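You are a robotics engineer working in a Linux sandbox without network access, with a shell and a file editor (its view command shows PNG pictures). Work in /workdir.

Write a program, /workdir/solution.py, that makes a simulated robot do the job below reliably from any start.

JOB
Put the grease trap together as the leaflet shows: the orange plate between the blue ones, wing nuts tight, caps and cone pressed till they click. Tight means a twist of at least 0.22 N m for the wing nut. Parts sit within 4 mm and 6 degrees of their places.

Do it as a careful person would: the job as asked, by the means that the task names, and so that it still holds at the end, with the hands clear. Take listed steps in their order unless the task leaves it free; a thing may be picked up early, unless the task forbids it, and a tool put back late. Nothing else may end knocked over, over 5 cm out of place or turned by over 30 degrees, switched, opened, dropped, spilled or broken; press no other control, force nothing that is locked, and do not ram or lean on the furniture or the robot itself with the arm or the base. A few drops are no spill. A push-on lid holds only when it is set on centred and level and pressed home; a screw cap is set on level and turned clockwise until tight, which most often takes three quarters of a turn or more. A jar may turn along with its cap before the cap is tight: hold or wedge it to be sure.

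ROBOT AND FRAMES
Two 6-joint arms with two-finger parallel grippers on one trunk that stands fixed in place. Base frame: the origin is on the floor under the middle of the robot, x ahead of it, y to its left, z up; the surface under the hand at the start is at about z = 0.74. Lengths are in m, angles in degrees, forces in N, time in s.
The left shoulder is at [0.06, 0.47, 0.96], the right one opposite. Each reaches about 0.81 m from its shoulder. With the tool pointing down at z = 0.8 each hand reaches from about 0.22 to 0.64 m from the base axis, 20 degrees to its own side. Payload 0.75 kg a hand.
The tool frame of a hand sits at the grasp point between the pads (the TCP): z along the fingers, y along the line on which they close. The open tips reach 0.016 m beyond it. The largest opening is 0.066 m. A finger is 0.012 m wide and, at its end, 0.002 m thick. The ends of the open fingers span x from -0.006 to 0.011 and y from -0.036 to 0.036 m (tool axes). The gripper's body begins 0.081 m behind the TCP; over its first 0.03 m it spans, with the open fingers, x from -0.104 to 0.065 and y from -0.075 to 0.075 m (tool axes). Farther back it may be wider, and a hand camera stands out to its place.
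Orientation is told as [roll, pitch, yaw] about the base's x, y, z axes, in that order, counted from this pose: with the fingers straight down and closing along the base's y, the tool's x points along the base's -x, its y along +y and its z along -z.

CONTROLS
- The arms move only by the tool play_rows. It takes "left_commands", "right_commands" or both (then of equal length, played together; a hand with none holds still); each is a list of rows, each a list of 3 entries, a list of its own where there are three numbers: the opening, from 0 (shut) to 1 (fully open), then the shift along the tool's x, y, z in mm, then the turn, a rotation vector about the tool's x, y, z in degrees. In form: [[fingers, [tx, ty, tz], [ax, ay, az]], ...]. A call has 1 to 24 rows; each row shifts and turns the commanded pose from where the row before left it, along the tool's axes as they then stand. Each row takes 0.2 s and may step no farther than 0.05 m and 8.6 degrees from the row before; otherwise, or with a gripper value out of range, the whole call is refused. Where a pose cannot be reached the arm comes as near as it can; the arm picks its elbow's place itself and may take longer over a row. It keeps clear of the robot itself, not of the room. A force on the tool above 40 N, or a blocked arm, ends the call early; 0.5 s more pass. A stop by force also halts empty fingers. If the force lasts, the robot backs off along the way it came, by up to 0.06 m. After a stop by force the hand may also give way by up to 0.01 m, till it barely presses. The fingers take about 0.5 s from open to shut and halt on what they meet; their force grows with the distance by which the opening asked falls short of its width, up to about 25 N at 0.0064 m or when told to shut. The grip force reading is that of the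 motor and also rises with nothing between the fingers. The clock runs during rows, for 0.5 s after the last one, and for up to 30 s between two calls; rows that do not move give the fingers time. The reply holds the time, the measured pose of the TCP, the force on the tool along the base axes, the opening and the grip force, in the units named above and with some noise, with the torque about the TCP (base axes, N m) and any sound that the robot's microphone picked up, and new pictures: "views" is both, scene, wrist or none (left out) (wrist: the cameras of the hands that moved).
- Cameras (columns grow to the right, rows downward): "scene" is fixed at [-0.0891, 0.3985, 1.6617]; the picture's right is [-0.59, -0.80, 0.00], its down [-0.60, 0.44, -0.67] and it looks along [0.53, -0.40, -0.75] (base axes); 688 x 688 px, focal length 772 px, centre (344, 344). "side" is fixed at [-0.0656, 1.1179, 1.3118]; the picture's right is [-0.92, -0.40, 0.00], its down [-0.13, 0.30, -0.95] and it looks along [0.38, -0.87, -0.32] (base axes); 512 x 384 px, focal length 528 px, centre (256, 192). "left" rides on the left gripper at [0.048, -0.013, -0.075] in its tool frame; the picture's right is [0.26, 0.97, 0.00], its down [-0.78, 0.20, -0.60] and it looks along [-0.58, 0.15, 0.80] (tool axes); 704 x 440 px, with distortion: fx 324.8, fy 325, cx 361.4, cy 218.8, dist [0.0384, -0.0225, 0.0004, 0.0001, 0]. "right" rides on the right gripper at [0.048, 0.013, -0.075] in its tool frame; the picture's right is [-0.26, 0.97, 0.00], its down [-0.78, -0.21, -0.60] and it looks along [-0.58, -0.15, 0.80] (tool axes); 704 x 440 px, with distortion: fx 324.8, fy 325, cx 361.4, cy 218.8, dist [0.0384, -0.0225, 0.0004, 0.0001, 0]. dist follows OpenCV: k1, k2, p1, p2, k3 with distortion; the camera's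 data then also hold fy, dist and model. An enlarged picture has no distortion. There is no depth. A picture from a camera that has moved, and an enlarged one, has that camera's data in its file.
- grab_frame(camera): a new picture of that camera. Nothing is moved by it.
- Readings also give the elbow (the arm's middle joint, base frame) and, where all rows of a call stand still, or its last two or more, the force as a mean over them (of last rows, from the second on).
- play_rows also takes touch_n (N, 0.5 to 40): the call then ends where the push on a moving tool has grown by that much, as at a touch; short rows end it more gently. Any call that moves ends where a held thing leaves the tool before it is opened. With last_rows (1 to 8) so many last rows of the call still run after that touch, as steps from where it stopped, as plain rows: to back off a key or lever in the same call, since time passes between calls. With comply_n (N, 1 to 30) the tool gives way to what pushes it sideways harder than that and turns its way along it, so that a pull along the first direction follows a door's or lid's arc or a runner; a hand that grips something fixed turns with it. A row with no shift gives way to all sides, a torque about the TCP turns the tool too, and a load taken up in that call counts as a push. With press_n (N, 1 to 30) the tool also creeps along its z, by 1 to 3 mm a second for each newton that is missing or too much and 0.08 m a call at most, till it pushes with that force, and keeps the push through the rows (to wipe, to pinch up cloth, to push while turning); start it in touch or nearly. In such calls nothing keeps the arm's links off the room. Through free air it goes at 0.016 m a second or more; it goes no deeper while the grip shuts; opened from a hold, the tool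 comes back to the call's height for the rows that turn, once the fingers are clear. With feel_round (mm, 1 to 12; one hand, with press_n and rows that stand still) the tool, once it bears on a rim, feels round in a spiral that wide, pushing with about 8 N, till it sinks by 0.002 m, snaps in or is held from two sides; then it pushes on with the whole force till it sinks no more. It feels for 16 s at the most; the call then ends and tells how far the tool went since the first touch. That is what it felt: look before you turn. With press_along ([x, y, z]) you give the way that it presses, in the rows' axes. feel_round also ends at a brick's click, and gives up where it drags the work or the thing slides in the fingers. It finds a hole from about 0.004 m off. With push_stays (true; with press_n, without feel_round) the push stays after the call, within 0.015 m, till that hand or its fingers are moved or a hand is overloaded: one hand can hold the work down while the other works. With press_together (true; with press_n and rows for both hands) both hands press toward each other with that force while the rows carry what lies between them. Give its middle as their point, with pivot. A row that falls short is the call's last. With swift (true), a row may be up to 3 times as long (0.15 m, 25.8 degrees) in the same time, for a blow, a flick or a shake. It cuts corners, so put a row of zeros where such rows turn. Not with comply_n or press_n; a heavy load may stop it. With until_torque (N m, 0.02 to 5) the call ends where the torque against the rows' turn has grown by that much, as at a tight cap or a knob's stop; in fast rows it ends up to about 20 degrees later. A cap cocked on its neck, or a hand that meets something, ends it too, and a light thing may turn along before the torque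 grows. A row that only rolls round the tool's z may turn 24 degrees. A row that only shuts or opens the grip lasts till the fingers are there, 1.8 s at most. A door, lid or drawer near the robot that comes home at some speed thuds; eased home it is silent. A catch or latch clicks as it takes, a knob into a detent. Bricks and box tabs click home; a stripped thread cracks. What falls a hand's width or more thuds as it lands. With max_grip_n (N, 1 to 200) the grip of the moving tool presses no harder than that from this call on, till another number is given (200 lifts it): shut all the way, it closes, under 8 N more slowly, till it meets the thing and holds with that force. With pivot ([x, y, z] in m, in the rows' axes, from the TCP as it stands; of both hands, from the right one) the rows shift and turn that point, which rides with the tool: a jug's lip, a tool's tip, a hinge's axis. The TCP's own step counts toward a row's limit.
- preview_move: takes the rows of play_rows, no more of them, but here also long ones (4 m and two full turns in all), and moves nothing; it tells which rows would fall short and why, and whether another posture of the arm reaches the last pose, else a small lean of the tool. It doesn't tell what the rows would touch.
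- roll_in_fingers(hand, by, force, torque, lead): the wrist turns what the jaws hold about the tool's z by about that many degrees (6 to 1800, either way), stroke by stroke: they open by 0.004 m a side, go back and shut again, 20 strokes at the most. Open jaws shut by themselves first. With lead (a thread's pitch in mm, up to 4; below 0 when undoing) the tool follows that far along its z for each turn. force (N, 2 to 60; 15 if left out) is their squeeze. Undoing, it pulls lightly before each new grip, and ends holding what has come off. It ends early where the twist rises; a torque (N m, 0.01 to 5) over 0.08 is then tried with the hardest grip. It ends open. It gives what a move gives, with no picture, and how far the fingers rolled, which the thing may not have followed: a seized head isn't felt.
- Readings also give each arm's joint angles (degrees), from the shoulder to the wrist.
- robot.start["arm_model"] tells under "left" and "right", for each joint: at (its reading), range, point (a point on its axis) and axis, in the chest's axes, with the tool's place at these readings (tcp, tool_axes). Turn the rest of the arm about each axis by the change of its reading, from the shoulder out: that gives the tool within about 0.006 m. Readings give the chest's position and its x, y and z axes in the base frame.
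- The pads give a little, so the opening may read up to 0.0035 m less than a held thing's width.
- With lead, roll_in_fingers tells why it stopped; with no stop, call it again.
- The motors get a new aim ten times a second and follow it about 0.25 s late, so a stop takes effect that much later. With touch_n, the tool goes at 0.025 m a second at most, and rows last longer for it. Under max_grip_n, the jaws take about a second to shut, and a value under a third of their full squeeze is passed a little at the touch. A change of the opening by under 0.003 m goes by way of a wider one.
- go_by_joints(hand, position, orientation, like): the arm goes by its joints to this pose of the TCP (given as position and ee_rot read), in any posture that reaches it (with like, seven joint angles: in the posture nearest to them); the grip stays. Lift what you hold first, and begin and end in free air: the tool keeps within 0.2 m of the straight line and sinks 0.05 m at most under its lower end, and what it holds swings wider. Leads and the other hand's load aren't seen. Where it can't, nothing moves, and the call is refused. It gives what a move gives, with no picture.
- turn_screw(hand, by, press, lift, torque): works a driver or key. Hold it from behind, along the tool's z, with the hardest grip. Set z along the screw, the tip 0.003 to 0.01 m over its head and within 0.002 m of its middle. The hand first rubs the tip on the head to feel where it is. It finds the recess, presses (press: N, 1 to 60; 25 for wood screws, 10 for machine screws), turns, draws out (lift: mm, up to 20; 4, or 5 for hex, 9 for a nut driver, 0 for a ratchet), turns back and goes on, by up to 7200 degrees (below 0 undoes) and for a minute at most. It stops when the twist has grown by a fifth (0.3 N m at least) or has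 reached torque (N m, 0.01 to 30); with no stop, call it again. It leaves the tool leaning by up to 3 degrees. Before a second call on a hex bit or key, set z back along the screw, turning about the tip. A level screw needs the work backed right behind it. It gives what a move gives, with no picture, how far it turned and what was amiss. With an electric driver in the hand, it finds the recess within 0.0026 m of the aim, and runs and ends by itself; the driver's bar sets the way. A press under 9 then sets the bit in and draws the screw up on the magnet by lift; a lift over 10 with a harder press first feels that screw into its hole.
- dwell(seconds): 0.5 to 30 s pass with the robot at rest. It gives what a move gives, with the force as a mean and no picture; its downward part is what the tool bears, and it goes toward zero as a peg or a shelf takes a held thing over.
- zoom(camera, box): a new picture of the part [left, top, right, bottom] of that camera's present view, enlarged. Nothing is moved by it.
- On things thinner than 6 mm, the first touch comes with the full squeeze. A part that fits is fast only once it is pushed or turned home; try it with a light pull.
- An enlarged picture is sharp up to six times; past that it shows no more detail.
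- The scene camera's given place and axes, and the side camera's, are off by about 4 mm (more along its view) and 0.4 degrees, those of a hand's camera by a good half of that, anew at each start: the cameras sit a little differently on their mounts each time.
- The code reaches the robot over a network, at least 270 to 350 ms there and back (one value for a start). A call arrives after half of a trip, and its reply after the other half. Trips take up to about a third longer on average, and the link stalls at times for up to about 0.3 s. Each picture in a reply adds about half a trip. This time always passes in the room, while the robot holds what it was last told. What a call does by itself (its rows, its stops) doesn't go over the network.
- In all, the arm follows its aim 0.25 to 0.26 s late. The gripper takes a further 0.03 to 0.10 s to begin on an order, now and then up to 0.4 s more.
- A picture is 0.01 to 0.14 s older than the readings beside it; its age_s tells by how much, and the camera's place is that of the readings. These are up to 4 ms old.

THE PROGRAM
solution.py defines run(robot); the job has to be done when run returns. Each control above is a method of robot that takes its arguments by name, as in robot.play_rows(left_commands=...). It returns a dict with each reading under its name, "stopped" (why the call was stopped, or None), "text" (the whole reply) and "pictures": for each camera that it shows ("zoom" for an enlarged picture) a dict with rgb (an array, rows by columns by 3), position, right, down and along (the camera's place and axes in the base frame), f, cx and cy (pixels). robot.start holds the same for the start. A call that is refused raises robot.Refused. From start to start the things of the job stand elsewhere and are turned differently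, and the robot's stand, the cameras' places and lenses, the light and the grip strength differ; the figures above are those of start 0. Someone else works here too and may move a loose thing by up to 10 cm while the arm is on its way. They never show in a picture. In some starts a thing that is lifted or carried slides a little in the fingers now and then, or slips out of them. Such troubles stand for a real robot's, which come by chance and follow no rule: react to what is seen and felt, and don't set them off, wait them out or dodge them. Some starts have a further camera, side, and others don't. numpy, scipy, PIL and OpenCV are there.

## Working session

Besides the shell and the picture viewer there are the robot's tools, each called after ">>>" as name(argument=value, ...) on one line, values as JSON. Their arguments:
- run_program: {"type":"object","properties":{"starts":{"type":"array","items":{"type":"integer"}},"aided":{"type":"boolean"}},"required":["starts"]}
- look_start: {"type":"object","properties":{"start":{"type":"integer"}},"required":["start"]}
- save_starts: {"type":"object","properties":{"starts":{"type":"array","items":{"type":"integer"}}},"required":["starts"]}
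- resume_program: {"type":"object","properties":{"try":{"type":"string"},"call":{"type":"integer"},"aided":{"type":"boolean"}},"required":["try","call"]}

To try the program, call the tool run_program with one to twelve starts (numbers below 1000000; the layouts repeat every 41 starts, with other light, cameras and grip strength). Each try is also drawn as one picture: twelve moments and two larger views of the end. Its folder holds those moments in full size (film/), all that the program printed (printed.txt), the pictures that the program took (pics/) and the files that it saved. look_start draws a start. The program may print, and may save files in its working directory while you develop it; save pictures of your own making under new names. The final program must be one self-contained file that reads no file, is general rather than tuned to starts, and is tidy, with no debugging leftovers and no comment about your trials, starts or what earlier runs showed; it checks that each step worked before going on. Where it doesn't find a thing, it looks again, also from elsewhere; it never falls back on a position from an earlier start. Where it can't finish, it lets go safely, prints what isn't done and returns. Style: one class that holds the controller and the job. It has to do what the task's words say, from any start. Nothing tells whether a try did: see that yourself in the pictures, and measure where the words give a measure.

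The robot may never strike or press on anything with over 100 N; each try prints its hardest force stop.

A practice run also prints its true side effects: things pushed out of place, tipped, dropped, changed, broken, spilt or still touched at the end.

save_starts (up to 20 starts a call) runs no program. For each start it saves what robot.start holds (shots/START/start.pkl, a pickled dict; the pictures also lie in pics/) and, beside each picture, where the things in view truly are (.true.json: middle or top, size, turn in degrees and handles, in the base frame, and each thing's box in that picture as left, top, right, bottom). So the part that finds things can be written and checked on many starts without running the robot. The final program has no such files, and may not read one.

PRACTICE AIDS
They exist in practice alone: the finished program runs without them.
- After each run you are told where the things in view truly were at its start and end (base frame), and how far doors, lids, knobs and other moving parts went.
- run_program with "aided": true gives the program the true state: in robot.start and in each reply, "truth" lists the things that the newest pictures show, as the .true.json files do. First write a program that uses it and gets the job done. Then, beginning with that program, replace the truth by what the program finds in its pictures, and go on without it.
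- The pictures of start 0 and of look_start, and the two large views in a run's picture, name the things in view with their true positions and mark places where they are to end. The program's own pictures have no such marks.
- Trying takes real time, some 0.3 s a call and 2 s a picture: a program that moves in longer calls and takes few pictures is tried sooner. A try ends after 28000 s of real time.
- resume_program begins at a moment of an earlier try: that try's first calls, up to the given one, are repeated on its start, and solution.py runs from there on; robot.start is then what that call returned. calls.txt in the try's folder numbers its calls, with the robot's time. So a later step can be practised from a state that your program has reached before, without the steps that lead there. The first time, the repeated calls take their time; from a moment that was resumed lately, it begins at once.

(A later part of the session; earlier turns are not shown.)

```bash
cd /workdir; cat src/f_plan.py
```

```text
# ---------------------------------------------------------------- grips and seats (mm)

PAD = np.array([0.0035, 0, 0.01])
TIPS = BLADE[4:]
GRIP_ERROR = spread([0.001, 0.0004, 0.001], [0.7, 2.0, 0.7])
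SLIDE, MISFIT = spread([0.003, 0.0005, 0.003], [1, 6, 1]), spread([0.003, 0.003, 0.005], 3)
JOLT, NUDGE = spread([0.002, 0.002, 0], [0, 0, 1]), spread([0.005, 0.005, 0], [0, 0, 4])
SEAT_ERROR = spread([0.0006, 0.0015, 0.0004], [0.3, 0.8, 0.5])
GAP_TO_TAKE, GAP_TO_LEAVE = 0.007, 0.004
TILTS = (0, 10, 20, 28, 35, 42, 49, -10, -20, -28, -35)
ROUND, ALONG_X, ALONG_Y = range(0, 360, 15), (0, 180), (90, 270)
IN_END, OUT_END = -1, 1


def grip_at(tips, azimuth, tilt, back=0):
    """The tool's pose for pads that close on a part's upright axis, or `back` of it, with the tips that low."""
    height = tips + 6.5 * math.cos(math.radians(tilt)) + 5.5 * abs(math.sin(math.radians(tilt)))
    return frame(rz(azimuth) @ [-back, 0, height] / 1000, attitude(azimuth, tilt)) @ frame(-PAD)


def grips(width, tips, azimuths, back=0, cost=0.0, alike=True):
    """Families of grips, one for each tilt; the part's symmetry makes the members of a family alike."""
    return [Record(width=width / 1000, cost=cost, grips=[grip_at(tips, a, t, back * np.sign(t)) for a in group])
            for t in TILTS for group in ([azimuths] if alike else [[a] for a in azimuths])]


def squared_up(place, grip):
    """A part's place in the hand once the pads have centred and turned it."""
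    place = twist(np.r_[0, 0, 0, np.cross(place[:3, :3] @ grip[:3, 1], [0, 1, 0])], PAD) @ place
    return shifted(place, [0, -apply(place @ grip, PAD)[1], 0])


def kind(families, rise, entry, gate, turns=(0,), spare=(), press=0):
    """A part's grips, and the ways it may be laid down on the bench.

    It is free `rise` over the bench and `entry` over its seat; `gate` over its seat it begins to engage.
    """
    return Record(families=families, spare=list(spare), turns=turns, press=press,
                  rise=rise / 1000, entry=entry / 1000, gate=gate / 1000)


PLATE = kind(grips(12, 88, ALONG_Y) + grips(12, 88, ALONG_Y, 11, 0.4) + grips(12, 94.5, ALONG_Y, 11, 1.0), 60, 122, 109.3)
KINDS = {"baffle": PLATE, "weir": PLATE,
         "basket": kind(grips(12.4, 53, ALONG_X), 30, 87, 74.8, range(0, 180, 30)),
         "pipe": kind(grips(31, 74, ROUND), 30, 122, 21.3, press=8),
         "cap": kind(grips(40.8, 2.5, ROUND), 35, 50, 12, press=8),
         "lid": kind(grips(13.8, 10, ALONG_X, alike=False), 30, 32, 18.8, range(0, 360, 30)),
         "nut": kind(grips(19, 2.5, ALONG_X), 35, 28, 14, range(0, 180, 15), grips(41.6, 9, ALONG_Y, cost=1.5)),
         "cone": kind(grips(52, 39, ROUND), 30, 30, 15.2, press=8),
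         "vent": kind(grips(36.2, 2.5, ROUND), 35, 28, 11.5, press=8)}


def seat(host, x, z, end, turns=(0,), tilt=55):
    """A part's place on its host, the end of the tank whose hand fits it, and how far that hand may lean."""
    return Record(host=host, end=end, tilt=tilt, places=[frame([x / 1000, 0, z / 1000], rz(turn)) for turn in turns])


SEATS = {"basket": seat("tank", INLET, LEDGE, IN_END),
         "baffle in": seat("tank", SLOTS["baffle in"], FLOOR, IN_END),
         "baffle out": seat("tank", SLOTS["baffle out"], FLOOR, IN_END),
         "weir": seat("tank", SLOTS["weir"], FLOOR, IN_END),
         "pipe": seat("tank", SOCKET, FLOOR, OUT_END),
         "cap": seat("pipe", 0, 73, OUT_END),
         "lid": seat("tank", 0, RIM, OUT_END),
         "nut in": seat("tank", -STUD, RIM + LID, IN_END, range(0, 180, 15), tilt=5),
         "nut out": seat("tank", STUD, RIM + LID, OUT_END, range(0, 180, 15), tilt=5),
         "cone": seat("lid", INLET, LID, OUT_END),
         "vent": seat("lid", SOCKET, LID, OUT_END)}


def kind_of(name):
    return KINDS[name.split()[0]]


def shape_of(name):
    return SHAPES[name.split()[0]]


def hand_at(end, tank):
    return "left" if tank[1, 0] * end > 0 else "right"


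def seats_of(name, layout):
    return [layout[SEATS[name].host] @ place for place in SEATS[name].places]


def built_up_to(name, layout):
    """The layout with all that precedes this part in its seat."""
    layout = dict(layout)
    for earlier in list(SEATS)[:list(SEATS).index(name)]:
        layout[earlier] = seats_of(earlier, layout)[0]
    return layout


def without(layout, *names):
    return {name: pose for name, pose in layout.items() if name not in names}


# ---------------------------------------------------------------- room for the arms

FAR, STAND_FRONT, STAND_TOP = 0.03, 0.175, 0.85


@lru_cache(None)
def hand_cloud(hand, millimetres):
    """Points on a hand with this opening, and the margin that each is to keep."""
    pieces = finger_pieces(millimetres / 1000) + body_pieces(hand)
    points = np.vstack([surface(piece, ConvexHull(piece).simplices, 0.005 if k < 2 else 0.012)
                        for k, piece in enumerate(pieces)])
    return points, np.clip(0.0027 - 0.04 * points[:, 2], 0.002, 0.008)


def gap_to(layout, points, margins, gap=FAR):
    """By how much points clear the things, beyond their margins."""
    margins = np.broadcast_to(margins, len(points))
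    low, high = points.min(0) - FAR, points.max(0) + FAR
    for name, pose in layout.items():
        shape = shape_of(name)
        if np.linalg.norm(pose[:3, 3] - np.clip(pose[:3, 3], low, high)) > math.hypot(shape.radius, shape.high[2]):
            continue
        local = apply(inv(pose), points)
        near = np.flatnonzero(np.abs(local - np.clip(local, shape.low, shape.high)).max(1) - margins < gap)
        if len(near):
            gap = min(gap, np.min(shape.tree.query(local[near], distance_upper_bound=FAR)[0] - margins[near]))
    return gap


def clearance(layout, hand, tool, opening, load=()):
    """The gap that a hand, its forearm and the points that it carries leave to the bench, stand and things."""
    points, margins = hand_cloud(hand, round(opening * 1000))
    points, margins = apply(tool, np.vstack([points, *load])), np.r_[margins, [0.002] * sum(map(len, load))]
    gap = min(FAR, np.min(points[:, 2] - BENCH - margins) + 0.008,
              np.min(np.maximum(points[:, 0] - STAND_FRONT, points[:, 2] - STAND_TOP) - margins))
    if np.min(points[:, 2] - BENCH - margins) < -0.0005:
        return -FAR
    arm = chain(hand, joints_for(hand, tool))
    forearm = np.linspace(arm.points[2], arm.points[4], 16) - [0, 0, 0.04]
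    return gap_to(layout, forearm, 0.0, gap_to(layout, points, margins, gap))


def strain(hand, tool):
    """How awkward a pose is for the arm; infinite where it can't take it."""
    reach = np.linalg.norm(wrist_of(hand, tool))
    if reach > REACH or tool[2, 2] > -0.55:
        return math.inf
    q = joints_for(hand, tool)
    slack = np.min(np.minimum(q - LIMITS[:, 0], LIMITS[:, 1] - q))
    if slack < 0:
        return math.inf
    return ((max(reach - 0.55, 0) / 0.04) ** 2 + (max(15 - slack, 0) / 15) ** 2 + (q[3] / 70) ** 2
            + 0.3 * (q[5] / 100) ** 2 + (max(35 - q[4], 0) / 20) ** 2 + 3 * (1 + tool[2, 2]))


def crowding(gap):
    return 1.5 * max(1 - gap / 0.008, 0) ** 2 if gap > 0 else math.inf


def wide_for(width):
    return min(width + 2 * GAP_TO_TAKE, WIDEST)


def best_grip(layout, hand, poses, grips, opening, rise, limit):
    """The best way to have a part at one of these poses in one of these grips, if it costs under the limit."""
    best, options = None, []
    for pose in poses:
        for grip in grips:
            tool = pose @ grip
            cost = strain(hand, lifted(tool, rise))
            if cost < limit:
                options.append(Record(cost=max(cost, strain(hand, tool)), tool=tool, grip=grip))
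    for option in sorted(options, key=lambda o: o.cost):
        if option.cost >= limit:
            break
        cost = option.cost + crowding(clearance(layout, hand, option.tool, opening))
        if cost < limit and clearance(layout, hand, lifted(option.tool, 0.035), opening) > 0:
            best, limit, option.cost = option, cost, cost
    return best


def plan_transfer(layout, name, hand, goals, seated=False):
    """One grip in which the hand can both take the part and set it down at one of the goals, or None."""
    part, rest, best, limit = kind_of(name), without(layout, name), None, 10.0
    for family in part.families if seated else part.families + part.spare:
        if seated and -family.grips[0][2, 2] < math.cos(math.radians(SEATS[name].tilt)):
            continue
        wide = wide_for(family.width)
        take = best_grip(rest, hand, [layout[name]], family.grips, wide, part.rise, limit - family.cost)
        put = take and best_grip(rest, hand, goals, family.grips, family.width + 2 * GAP_TO_LEAVE,
                                 part.entry if seated else part.rise, limit - family.cost - take.cost)
        if put and clearance({name: layout[name]}, hand, take.tool, wide) > 0:
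            limit = family.cost + take.cost + put.cost
            best = Record(name=name, hand=hand, grip=take.grip, width=family.width, cost=limit,
                          goal=put.tool @ inv(take.grip))
    return best


def plan_fitting(layout, name):
    plan = plan_transfer(layout, name, hand_at(SEATS[name].end, layout["tank"]), seats_of(name, layout), True)
    if plan:
        plan.place = inv(layout[SEATS[name].host]) @ plan.goal
    return plan


def can_fit(layout, name):
    """Whether the part can be fitted from where it lies, once its turn has come."""
    return plan_fitting(built_up_to(name, layout), name) is not None


def stretch(hand, A, B):
    """Poses from A to B by the joints, with the tool's lean going evenly from the one to the other."""
    qa, qb, poses = joints_for(hand, A), joints_for(hand, B), []
    count = int(max(distance(A, B) / 0.02, np.abs(qb - qa).max() / 4, abs(qb[0] - qa[0]) / 2.5)) + 1
    for share in np.arange(1, count + 1) / count:
        arm = chain(hand, qa + share * (qb - qa))
        up = arm.tool[:3, :3] @ (A[2, :3] + share * (B[2, :3] - A[2, :3]))
        poses.append(twist(np.r_[0, 0, 0, np.cross(up / np.linalg.norm(up), [0, 0, 1])], arm.points[4]) @ arm.tool)
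    q = np.array([qa] + [joints_for(hand, pose) for pose in poses])
    if np.abs(np.diff(q, axis=0)).max() > 9 or (q[1:-1] < LIMITS[:, 0]).any() or (q[1:-1] > LIMITS[:, 1]).any():
        return [chain(hand, qa + (qb - qa) * (k + 1) / count).tool for k in range(count)]
    return poses


def plan_route(layout, hand, start, goal, opening, load=()):
    """Legs of poses that lead from start to goal over the things, as low as leaves room, or None."""
    ends = [(pose, clearance(layout, hand, pose, opening, load)) for pose in (start, goal)]
    lowest, highest = sorted((start[2, 3], goal[2, 3]))
    heights = [z for z in (*(lowest + np.arange(0, 0.3, 0.03)), highest) if z < 1.16]

    def roomy(pose, room):
        wanted = min(room, *(gap - 0.003 + 0.15 * distance(pose, end) for end, gap in ends))
        return clearance(layout, hand, pose, opening, load) >= wanted

    for room, reach in ((0.018, REACH), (0.018, 0.5), (0.008, REACH), (0.008, 0.42)):
        for height in sorted(heights):
            above = [pose if height <= pose[2, 3] else drawn_in(hand, lifted(pose, height - pose[2, 3]), reach)
                     for pose in (start, goal)]
            stops = [start, *above, goal]
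            legs = [[A, *stretch(hand, A, B)] for A, B in zip(stops, stops[1:]) if A is not B]
            poses = [pose for leg in legs for pose in leg[1:]]
            if all(strain(hand, pose) < math.inf for pose in above if pose is not start) and \
                    all(roomy(pose, room) for pose in poses[::3] + poses[1::3] + poses[2::3]):
                return legs
    return None


def out_of_view(hand, view):
    """A pose high at the arm's own side in which it hides least of the bench."""
    bench = np.mgrid[0.3:0.75:0.02, -0.7:0.6:0.02, 0.77:0.8].reshape(3, -1).T
    column, row = np.rint(project(view, bench)).astype(int).T
    shown = (column >= 0) & (row >= 0) & (column < view.size[0]) & (row < view.size[1])
    weight = np.exp(-0.5 * (bench[shown, 1] / 0.35) ** 2)

    def hidden(tool):
        trial = Record(**vars(view) | {"blind": np.zeros_like(view.blind)})
        blot(trial, [apply(tool, piece) for piece in finger_pieces(WIDEST) + body_pieces(hand)]
             + link_pieces(chain(hand, joints_for(hand, tool))), 3)
        return trial.blind[row[shown], column[shown]] @ weight + 3 * abs(joints_for(hand, tool)[0]) / 90

    poses = [frame(SHOULDER[hand] + rz(turn) @ [reach, 0, up], attitude(turn))
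             for turn in SIDE[hand] * np.arange(20, 131, 15) for reach in (0.2, 0.27, 0.34) for up in (0.0, 0.06)]
    return min((pose for pose in poses if abs(pose[1, 3]) < 0.75 and strain(hand, pose) < 3), key=hidden)


# ---------------------------------------------------------------- bringing the work within reach

STATION, WALL = np.array([0.385, 0.02]), 0.0026
RACKED = ("baffle in", "baffle out", "weir")


def plan_hold(layout, hand, way):
    """A pinch on the tank's near wall that the hand can keep all along the way, on its own half."""
    end, near = SIDE[hand] * np.sign(way[0][1, 0]), -np.sign(way[0][0, 1])
    holds = [shifted(grip_at(103, azimuth, tilt), [end * x, near * 0.0736, 0])
             for x in (0.08, 0.088, 0.096) for azimuth in ALONG_X for tilt in (*TILTS, 54)]
    options = [(max(strain(hand, lifted(pose @ grip, 0.025)) for pose in way[::len(way) - 1]), grip) for grip in holds
               if np.min(apply(grip, hand_cloud(hand, 17)[0])[:, 0] * end) > 0.012]
    best, limit = None, 8.0
    for cost, grip in sorted(options, key=lambda o: o[0]):
        if cost < limit:
            cost += crowding(min(clearance(layout | {"tank": pose}, hand, pose @ grip, wide_for(WALL)) for pose in way))
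        if cost < limit:
            best, limit = grip, cost
    return best


def plan_haul(layout, bench):
    """A way for the tank to where both arms can do their share, the pinches for it and the room that it takes."""
    start = layout["tank"]
    fixed = {name: pose for name, pose in layout.items() if name in ("rack", "lid", *RACKED)}
    spots = [np.array([x, y]) for x in np.arange(max(bench[0, 0] + 0.08, 0.29), 0.47, 0.015)
             for y in np.arange(-0.025, 0.07, 0.015)]
    spots.sort(key=lambda at: np.linalg.norm((at - STATION) * [1, 1.5]))
    tank = SHAPES["tank"].cloud
    for at in spots:
        station = frame([*at, BENCH], rz(90 * np.sign(start[1, 0])))
        for lag in (1, 2, 4):
            way = [blend(start, station, s) for s in np.linspace(0, 1, 9)]
            way = [shifted(pose, [0, (s ** lag - s) * (at[1] - start[1, 3]), 0])
                   for s, pose in zip(np.linspace(0, 1, 9), way)]
            swept = np.vstack([apply(pose, tank) for pose in way[2:]])
            if gap_to(fixed, swept, 0.014) < 0:
                continue
            holds = {hand: plan_hold(fixed, hand, way[::2]) for hand in HANDS}
            if any(hold is None for hold in holds.values()):
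                continue
            if not all(can_fit(fixed | {"tank": station}, name) for name in RACKED):
                break
            hands = [apply(pose @ holds[hand], hand_cloud(hand, 17)[0][::3]) for hand in HANDS for pose in way]
            return Record(way=way, holds=holds, swept=np.vstack([swept, *hands]))
    return None


def free_spots(layout, name, bench, keep_off, wish):
    """Lists of poses on the bench that leave a part room, spot by spot, the most wished for first."""
    points = np.vstack([apply(pose, shape_of(other).cloud) for other, pose in without(layout, name).items()] + keep_off)
    taken = cKDTree(points[points[:, 2] < BENCH + 0.125, :2])
    spots = np.mgrid[bench[0, 0]:bench[1, 0]:0.02, bench[0, 1]:bench[1, 1]:0.02].reshape(2, -1).T
    spots = spots[taken.query(spots)[0] > 0.04]
    cloud, turns = shape_of(name).cloud, kind_of(name).turns
    outline = np.vstack([cloud[ConvexHull(cloud[:, :2]).vertices[::2]], cloud[::len(cloud) // 25 + 1]])
    room = np.zeros((len(spots), len(turns)))
    for k, turn in enumerate(turns):
        covered = spots[:, None] + (outline @ rz(turn).T)[:, :2]
        inside = ((covered > bench[0] + 0.02) & (covered < bench[1] - 0.02)).all((1, 2))
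        room[inside, k] = np.minimum(taken.query(covered[inside], distance_upper_bound=0.09)[0].min(1), 0.09)
    cost = wish(spots) + 2 * (1 - room.max(1) / 0.09) ** 2
    chosen = []
    for k in np.argsort(cost):
        if room[k].max() > 0.025 and all(np.linalg.norm(spots[k] - at) > 0.035 for at in chosen):
            chosen.append(spots[k])
            yield [frame([*spots[k], BENCH], rz(turn)) for turn, own in zip(turns, room[k])
                   if own > max(0.025, room[k].max() - 0.02)]


def plan_staging(layout, name, bench, later, keep_off):
    """The next move that brings a part to a spot from which it can be fitted in the `later` layout."""
    hand = hand_at(SEATS[name].end, later["tank"])
    movers = [h for h in (hand, OTHER[hand]) if plan_transfer(layout, name, h, [lifted(layout[name], 0.001)])]
    both = layout | {"tank later": later["tank"]}

    def handy(spots):
        reach = np.linalg.norm(spots - SHOULDER[hand][:2], axis=1)
        return (np.maximum(np.abs(reach - 0.42) - 0.07, 0) / 0.06) ** 2 + np.linalg.norm(spots - layout[name][:2, 3], axis=1)

    def between(spots):
        return 15 * np.max([np.linalg.norm(spots - SHOULDER[h][:2], axis=1) for h in HANDS], 0)

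    for mover in movers:
        for goals in islice(free_spots(both, name, bench, keep_off, handy), 12):
            plan = plan_transfer(layout, name, mover, goals)
            if plan:
                after = later | {name: plan.goal}
                near = [n for n in SEATS if n in after and distance(after[n], plan.goal) < 0.2 and after[n][2, 3] < BENCH + 0.01]
                if all(can_fit(after, n) or (n != name and not can_fit(later, n)) for n in near):
                    return plan
    if movers == [OTHER[hand]]:
        for goals in islice(free_spots(layout, name, bench, [], between), 12):
            plan = plan_transfer(layout, name, OTHER[hand], goals)
            if plan and plan_transfer(layout | {name: plan.goal}, name, hand, [lifted(plan.goal, 0.001)]):
                return plan
    return None
```

```bash
cd /workdir; cat src/g_core.py src/h_look.py
```

```text
class Setback(Exception):
    """A step did not come off."""


class GreaseTrapJob:
    """The controller and the job.

    One Kalman filter holds the errors of the arms' readings and of the poses of the cameras and things.
    `tool` is where a hand truly is, `read` what its motors tell and `aim` what they were told.
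    """

    def __init__(self, robot):
        self.robot = robot
        self.state, self.cov = np.zeros(0), np.zeros((0, 0))
        self.bodies, self.lenses, self.arms, self.sounds = {}, {}, {}, []
        for name, picture in robot.start["pictures"].items():
            self.lenses[name] = view_of(picture)
        for name in self.lenses.keys() - set(HANDS):
            self.add(name + " camera", self.lenses[name].pose, spread([0.004, 0.004, 0.007], 0.4))
        for hand in HANDS:
            read = self.read_pose(robot.start, hand)
            mount = inv(read) @ self.lenses[hand].pose
            errors = np.r_[np.radians([1, 1, 1, 2.2, 2.2, 2.2]), np.radians([0.08, 0.15, 0.6, 0.4]), 0.009, 0.006, 0.005]
            self.arms[hand] = Record(read=read, aim=read, bias=np.zeros(6), grip=1.0, adrift=True, mount=mount,
                                     rows=self.enrol(np.diag(errors)), local=self.enrol(LOCAL_ERROR),
                                     mount_known=False, calibrated=False, parked=False)
            self.add(hand + " camera", mount, spread([0.0025, 0.0025, 0.003], 0.25), hand)
        self.take_readings(robot.start)
        for name in THINGS:
            self.add(name, UPRIGHT, FIND_ERROR)
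        self.lost, self.fallen, self.seated, self.bench = set(THINGS), set(), [], None
        self.way, self.hauled = None, False

    # ------------------------------------------------------------ the filter

    def enrol(self, root):
        """Adds unknowns to the filter and returns their rows."""
        n = len(self.state)
        self.state, self.cov = np.r_[self.state, np.zeros(len(root))], block_diag(self.cov, root @ root.T)
        return np.arange(n, len(self.state))

    def add(self, name, place, root, holder=None):
        """Enters a body afresh, at a place on its holder or in the room."""
        rows = self.bodies[name].rows if name in self.bodies else self.enrol(root)
        self.cov[rows], self.cov[:, rows] = 0, 0
        self.bodies[name] = Record(place=place, holder=holder, rows=rows)
        self.doubt(name, root)

    def doubt(self, name, root):
        """Widens a body's uncertainty, along its own axes."""
        rows = self.bodies[name].rows
        self.cov[np.ix_(rows, rows)] += root @ root.T

    def arm_errors(self, hand, q):
        """Errors of the joint readings (degrees), and a further shift and turn of the tool."""
        arm = self.arms[hand]
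        x = self.state[arm.rows]
        flex = np.r_[0, x[6:10], 0] * weight_torques(chain(hand, q))
        return np.degrees(x[:6] + flex), self.state[arm.local] + np.r_[x[10:], 0, 0, 0]

    def tool(self, hand):
        q = self.arms[hand].q
        offsets, rest = self.arm_errors(hand, q)
        pose = chain(hand, q + offsets).tool
        return twist(rest, pose[:3, 3]) @ pose

    def readings_for(self, hand, tool):
        offsets, rest = self.arm_errors(hand, joints_for(hand, tool))
        return joints_for(hand, twist(-rest, tool[:3, 3]) @ tool) - offsets

    def pose(self, name):
        if name in HANDS:
            return self.tool(name)
        body = self.bodies[name]
        return self.pose(body.holder) @ body.place if body.holder else body.place

    def layout(self):
        return {name: self.pose(name) for name in THINGS if not {name, self.bodies[name].holder} & self.lost}

    def held_by(self, hand):
        return next((name for name in SEATS if self.bodies[name].holder == hand), None)

    def gain(self, name, pivot):
        """How the filter's unknowns shift and turn a hand or body about the pivot."""
        gain = np.zeros((6, len(self.state)))
        if name in HANDS:
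            arm = self.arms[name]
            joints = chain(name, arm.q)
            J = jacobian(joints)
            gain[:, arm.rows] = np.c_[J, (J * weight_torques(joints))[:, 1:5], np.eye(6, 3)]
            gain[:, arm.local] = np.eye(6)
            return carried(frame(joints.tool[:3, 3]), pivot) @ gain
        if name is None:
            return gain
        gain[:, self.bodies[name].rows] = carried(self.pose(name), pivot)
        return gain + self.gain(self.bodies[name].holder, pivot)

    def learn(self, gain, prior, found):
        """The Kalman update for a fit of gain @ unknowns that began with this prior."""
        shared = self.cov @ gain.T
        self.state += shared @ np.linalg.solve(prior, found.step)
        self.cov -= shared @ np.linalg.solve(np.eye(6) + found.information @ prior, found.information) @ shared.T
        self.cov = (self.cov + self.cov.T) / 2
        for body in self.bodies.values():
            body.place = body.place @ twist(self.state[body.rows], np.zeros(3))
            self.state[body.rows] = 0

    def hand_over(self, name, holder):
        """Lets a body ride on another holder from now on, or on none."""
        body, pose = self.bodies[name], self.pose(name)
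        gain = self.gain(body.holder, pose[:3, 3]) - self.gain(holder, pose[:3, 3])
        change = np.eye(len(self.state))
        change[body.rows] += carried(pose, pose[:3, 3]).T @ gain
        self.cov = change @ self.cov @ change.T
        body.holder, body.place = holder, inv(self.pose(holder)) @ pose if holder else pose

    # ------------------------------------------------------------ talking to the robot

    @staticmethod
    def read_pose(reply, hand):
        return frame(reply[hand + "_position"],
                     Rotation.from_euler("xyz", reply[hand + "_ee_rot"], degrees=True).as_matrix() @ DOWN)

    def note_pose(self, hand, read):
        """Takes in a hand's new reading; what was learnt about its local error fades as it moves."""
        arm = self.arms[hand]
        step = difference(read, arm.read)
        keep = math.exp(-max(np.linalg.norm(step[:3]) / 0.15 + np.linalg.norm(step[3:]) / 1.2 - 0.005, 0))
        self.state[arm.local] *= keep
        self.cov[arm.local] *= keep
        self.cov[:, arm.local] *= keep
        self.cov[np.ix_(arm.local, arm.local)] += (1 - keep ** 2) * LOCAL_ERROR ** 2
        arm.read, arm.q = read, joints_for(hand, read)

    def take_readings(self, reply):
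        for hand, arm in self.arms.items():
            self.note_pose(hand, self.read_pose(reply, hand))
            arm.opening = reply[hand + "_opening"]
            arm.load = np.r_[reply[hand + "_wrist_force"], reply[hand + "_torque"]]

    def call(self, control, **arguments):
        try:
            reply = getattr(self.robot, control)(**arguments)
        except self.robot.Refused as refusal:
            raise Setback(f"{control} was refused: {refusal}") from None
        if "left_position" in reply:
            self.take_readings(reply)
        return reply

    def anchor(self, hand):
        """Ties the command, which a stop leaves unknown, to a known pose again."""
        arm = self.arms[hand]
        if arm.adrift:
            aim = drawn_in(hand, chain(hand, arm.q + arm.bias).tool)
            angles = Rotation.from_matrix(aim[:3, :3] @ DOWN).as_euler("xyz", degrees=True)
            self.call("go_by_joints", hand=hand, position=aim[:3, 3].tolist(), orientation=angles.tolist())
            arm.aim, arm.adrift = aim, False

    def rows_through(self, hand, aims):
        """Rows that take the command through these poses."""
        arm, rows = self.arms[hand], []
        for aim in aims:
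            start, gap = arm.aim, difference(aim, arm.aim)
            count = int(max(np.linalg.norm(gap[:3]) / 0.048, np.linalg.norm(gap[3:]) / 0.145)) + 1
            for k in range(1, count + 1):
                pose = aim if k == count else blend(start, aim, k / count)
                step, arm.aim = inv(arm.aim) @ pose, pose
                rows.append([arm.grip, (step[:3, 3] * 1000).tolist(), np.degrees(turn_of(step[:3, :3])).tolist()])
        return rows

    def play(self, aims, rest=0, **options):
        """Takes each hand's command through its list of poses; returns why that was cut short, or None."""
        rows = {hand: self.rows_through(hand, path) for hand, path in aims.items()}
        count = max(max(map(len, rows.values())) + rest, 1)
        for hand, own in rows.items():
            own += [[self.arms[hand].grip, [0, 0, 0], [0, 0, 0]]] * (count - len(own))
        for first in range(0, count, 24):
            reply = self.call("play_rows", **{hand + "_commands": own[first:first + 24] for hand, own in rows.items()},
                              **options)
            if reply["stopped"]:
                for hand in aims:
                    self.arms[hand].aim, self.arms[hand].adrift = self.arms[hand].read, True
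                return reply["stopped"]
        return None

    def set_opening(self, opening, *hands):
        for hand in hands:
            self.arms[hand].grip = min(opening / WIDEST, 1.0)
        self.play({hand: [] for hand in hands})

    # ------------------------------------------------------------ moving soft joints

    def friction(self, hand, q):
        """How far (degrees) each joint trails its command as it creeps."""
        weight = np.abs(weight_torques(chain(hand, q)))
        return np.array([0.1, 0.09 * weight[1] + 0.05, 0.06 * weight[2] + 0.12, 0.1, 0.12, 0.1])

    def drive(self, paths, rest=1, free=True, push=None):
        """Runs hands through lists of true poses, a row for each, leading the joints by their lag.

        In free air it learns that lag anew. `push` is a force (N) for the hands to exert on the way.
        """
        aims, first, sense = {}, {}, {}
        for hand, poses in paths.items():
            arm = self.arms[hand]
            qs = np.array([arm.q] + [self.readings_for(hand, pose) for pose in poses])
            speeds = np.r_[qs[2:] - qs[:-2], np.zeros((1, 6))] / 2
            aims[hand], first[hand], sense[hand] = [], arm.q, np.zeros(6)
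            for before, q, speed in zip(qs, qs[1:], speeds):
                sense[hand] = np.clip(sense[hand] + (q - before) / 0.1, -1, 1)
                lead = arm.bias + sense[hand] * self.friction(hand, q) + speed * SLUGGISH
                if push is not None:
                    lead = lead + np.degrees(jacobian(chain(hand, q))[:3].T @ push / STIFFNESS)
                aims[hand].append(drawn_in(hand, chain(hand, q + lead).tool))
        stopped = self.play(aims, rest)
        if stopped:
            raise Setback(f"the move was stopped: {stopped}")
        for hand in paths if free else ():
            arm = self.arms[hand]
            friction, lag = self.friction(hand, arm.q), wrap(joints_for(hand, arm.aim) - arm.q)
            moving = (np.abs(sense[hand]) > 0.99) & (np.abs(arm.q - first[hand]) > 0.12)
            bias = np.where(moving, lag - sense[hand] * friction, np.clip(arm.bias, lag - friction, lag + friction))
            arm.bias = arm.bias + 0.8 * (bias - arm.bias)

    def glide(self, hand, goal, step=0.015, **options):
        """Moves a hand along a straight line, easing in and out."""
        start = self.tool(hand)
        gap = difference(goal, start)
        count = int(max(np.linalg.norm(gap[:3]), np.linalg.norm(gap[3:]) * 0.2) * 1.5 / step) + 1
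        self.drive({hand: [blend(start, goal, share) for share in eased(count)]}, **options)

    def settle(self, hand, goal, tolerance=0.0008, point=PAD):
        """Brings a hand to a pose, and corrects it till a point that rides on it is within the tolerance."""
        for _ in range(5):
            miss = apply(goal, point) - apply(self.tool(hand), point)
            if np.linalg.norm(miss * [1, 1, 0.5]) < tolerance:
                break
            self.glide(hand, goal)

    def travel(self, hand, goal):
        """Takes a hand and its load to a pose by a way that is clear."""
        arm, held = self.arms[hand], self.held_by(hand)
        self.anchor(hand)
        load = [apply(self.bodies[held].place, shape_of(held).cloud)] if held else []
        legs = plan_route(without(self.layout(), held), hand, self.tool(hand), goal,
                          max(arm.opening, arm.grip * WIDEST), load)
        if legs is None:
            raise Setback(f"there is no clear way for the {hand} hand")
        poses = []
        for leg in legs:
            marks = eased(int(0.8 * len(leg)) + 1) * (len(leg) - 1.001)
            poses += [blend(leg[int(mark)], leg[int(mark) + 1], mark % 1) for mark in marks]
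        arm.parked = False
        self.drive({hand: poses}, rest=2)
    # ------------------------------------------------------------ looking

    def robot_pieces(self, hand):
        arm, tool = self.arms[hand], self.tool(hand)
        return ([apply(tool, piece) for piece in finger_pieces(arm.opening) + body_pieces(hand)]
                + link_pieces(chain(hand, joints_for(hand, tool))))

    def lens(self, camera):
        """A camera's whole view as it now stands, with the robot blotted out."""
        view = Record(**vars(self.lenses[camera]))
        view.blind = np.zeros_like(view.blind)
        return self.place_view(view, camera)

    def place_view(self, view, camera):
        view.pose = self.pose(camera + " camera")
        for hand in HANDS:
            if hand == camera:
                blot(view, self.robot_pieces(hand)[:6], 4 if self.arms[hand].mount_known else 16)
            else:
                blot(view, self.robot_pieces(hand), int(0.006 * view.f / distance(view.pose, self.tool(hand))) + 2)
        return view

    def picture(self, camera, points=None):
        """A new picture from a camera, enlarged round the points if there are any."""
        lens = self.lenses[camera]
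        low, high = np.zeros(2), lens.size
        if points is not None:
            pixels = project(self.lens(camera), points)
            half = np.minimum(max(np.max(np.ptp(pixels, axis=0) / lens.size) / 2, 1 / 12), 0.5) * lens.size
            middle = np.clip((pixels.min(0) + pixels.max(0)) / 2, half, lens.size - half)
            low, high = middle - half, middle + half
        reply = self.call("zoom", camera=camera, box=[int(v) for v in (*low, *high)])
        view = view_of(reply["pictures"]["zoom"])
        if camera in HANDS:
            self.note_pose(camera, view.pose @ inv(self.arms[camera].mount))
            if not self.arms[camera].mount_known and self.arms[camera].opening > WIDEST - 0.001:
                self.arms[camera].mount_known = self.measure(view, camera, camera).good
        return self.place_view(view, camera)

    def measure(self, view, camera, name, slack=None):
        """Fits a thing, or the camera's own open fingers, in a picture, and learns from a good fit.

        `slack` allows for the thing having moved; it is drawn on only if the thing isn't found without.
        """
        shape, pose = OPEN_FINGERS if name in HANDS else shape_of(name), self.pose(name)
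        pivot = apply(pose, PAD if name in HANDS else shape.middle)
        view.pose = self.pose(camera + " camera")
        gain = self.gain(name, pivot) - self.gain(camera + " camera", pivot)
        others = [] if name in HANDS else [(shape_of(n), p) for n, p in without(self.layout(), name).items()]
        tries = []
        for root in [np.zeros((6, 6))] + ([] if slack is None else [slack]):
            extra = carried(pose, pivot) @ root
            prior = gain @ self.cov @ gain.T + SIGHT_ERROR ** 2 + extra @ extra.T
            found = fit([view], shape, pose, np.linalg.cholesky(prior), others, pivot)
            found.surprise = found.step @ np.linalg.solve(prior, found.step)
            found.good = found.count >= 30 and found.match > 0.45 and found.surprise < 30
            tries.append((found.good, found.match - 0.08 * len(tries), found, prior, root))
            if found.count < 30 or (found.good and found.match > 0.62):
                break
        _, _, found, prior, root = max(tries, key=lambda one: one[:2])
        if found.good:
            if root.any():
                self.doubt(name, root)
            self.learn(gain, prior, found)
        return found

    def look(self, camera, *names, points=None, marks=("tank", "lid", "rack")):
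        """Measures these things in a new picture, after the big ones that tell where the camera is."""
        view = self.picture(camera, points)
        marks = [name for name in marks if name not in names and name in self.layout()
                 and self.bodies[name].holder not in HANDS]
        return {name: self.measure(view, camera, name, self.slack_of(name) if name in names else None)
                for name in (*marks, *names)}

    def slack_of(self, name):
        """How a thing may have moved unnoticed: slid in the fingers, or been nudged."""
        body = self.bodies[name]
        if body.holder in HANDS:
            return carried(inv(body.place) @ frame(PAD), np.zeros(3)) @ SLIDE
        return MISFIT if body.holder else NUDGE

    def check(self, camera, name):
        """Measures a loose thing and those round it; one that is not in its place counts as lost."""
        layout = self.layout()
        near = [n for n in layout if n != name and not self.bodies[n].holder and distance(layout[n], layout[name]) < 0.14
                and n not in ("tank", "lid", "rack")]
        fits = self.look(camera, name, *near)
        self.lost |= {n for n, found in fits.items() if not self.bodies[n].holder and found.count > 60 and found.match < 0.25}
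        if not fits[name].good:
            self.lost.add(self.bodies[name].holder or name)
        if self.lost:
            raise Setback("not where it was: " + ", ".join(sorted(self.lost)))

    def corners_of(self, name, margin=0.01):
        return box_round(shape_of(name), self.pose(name), margin)
```

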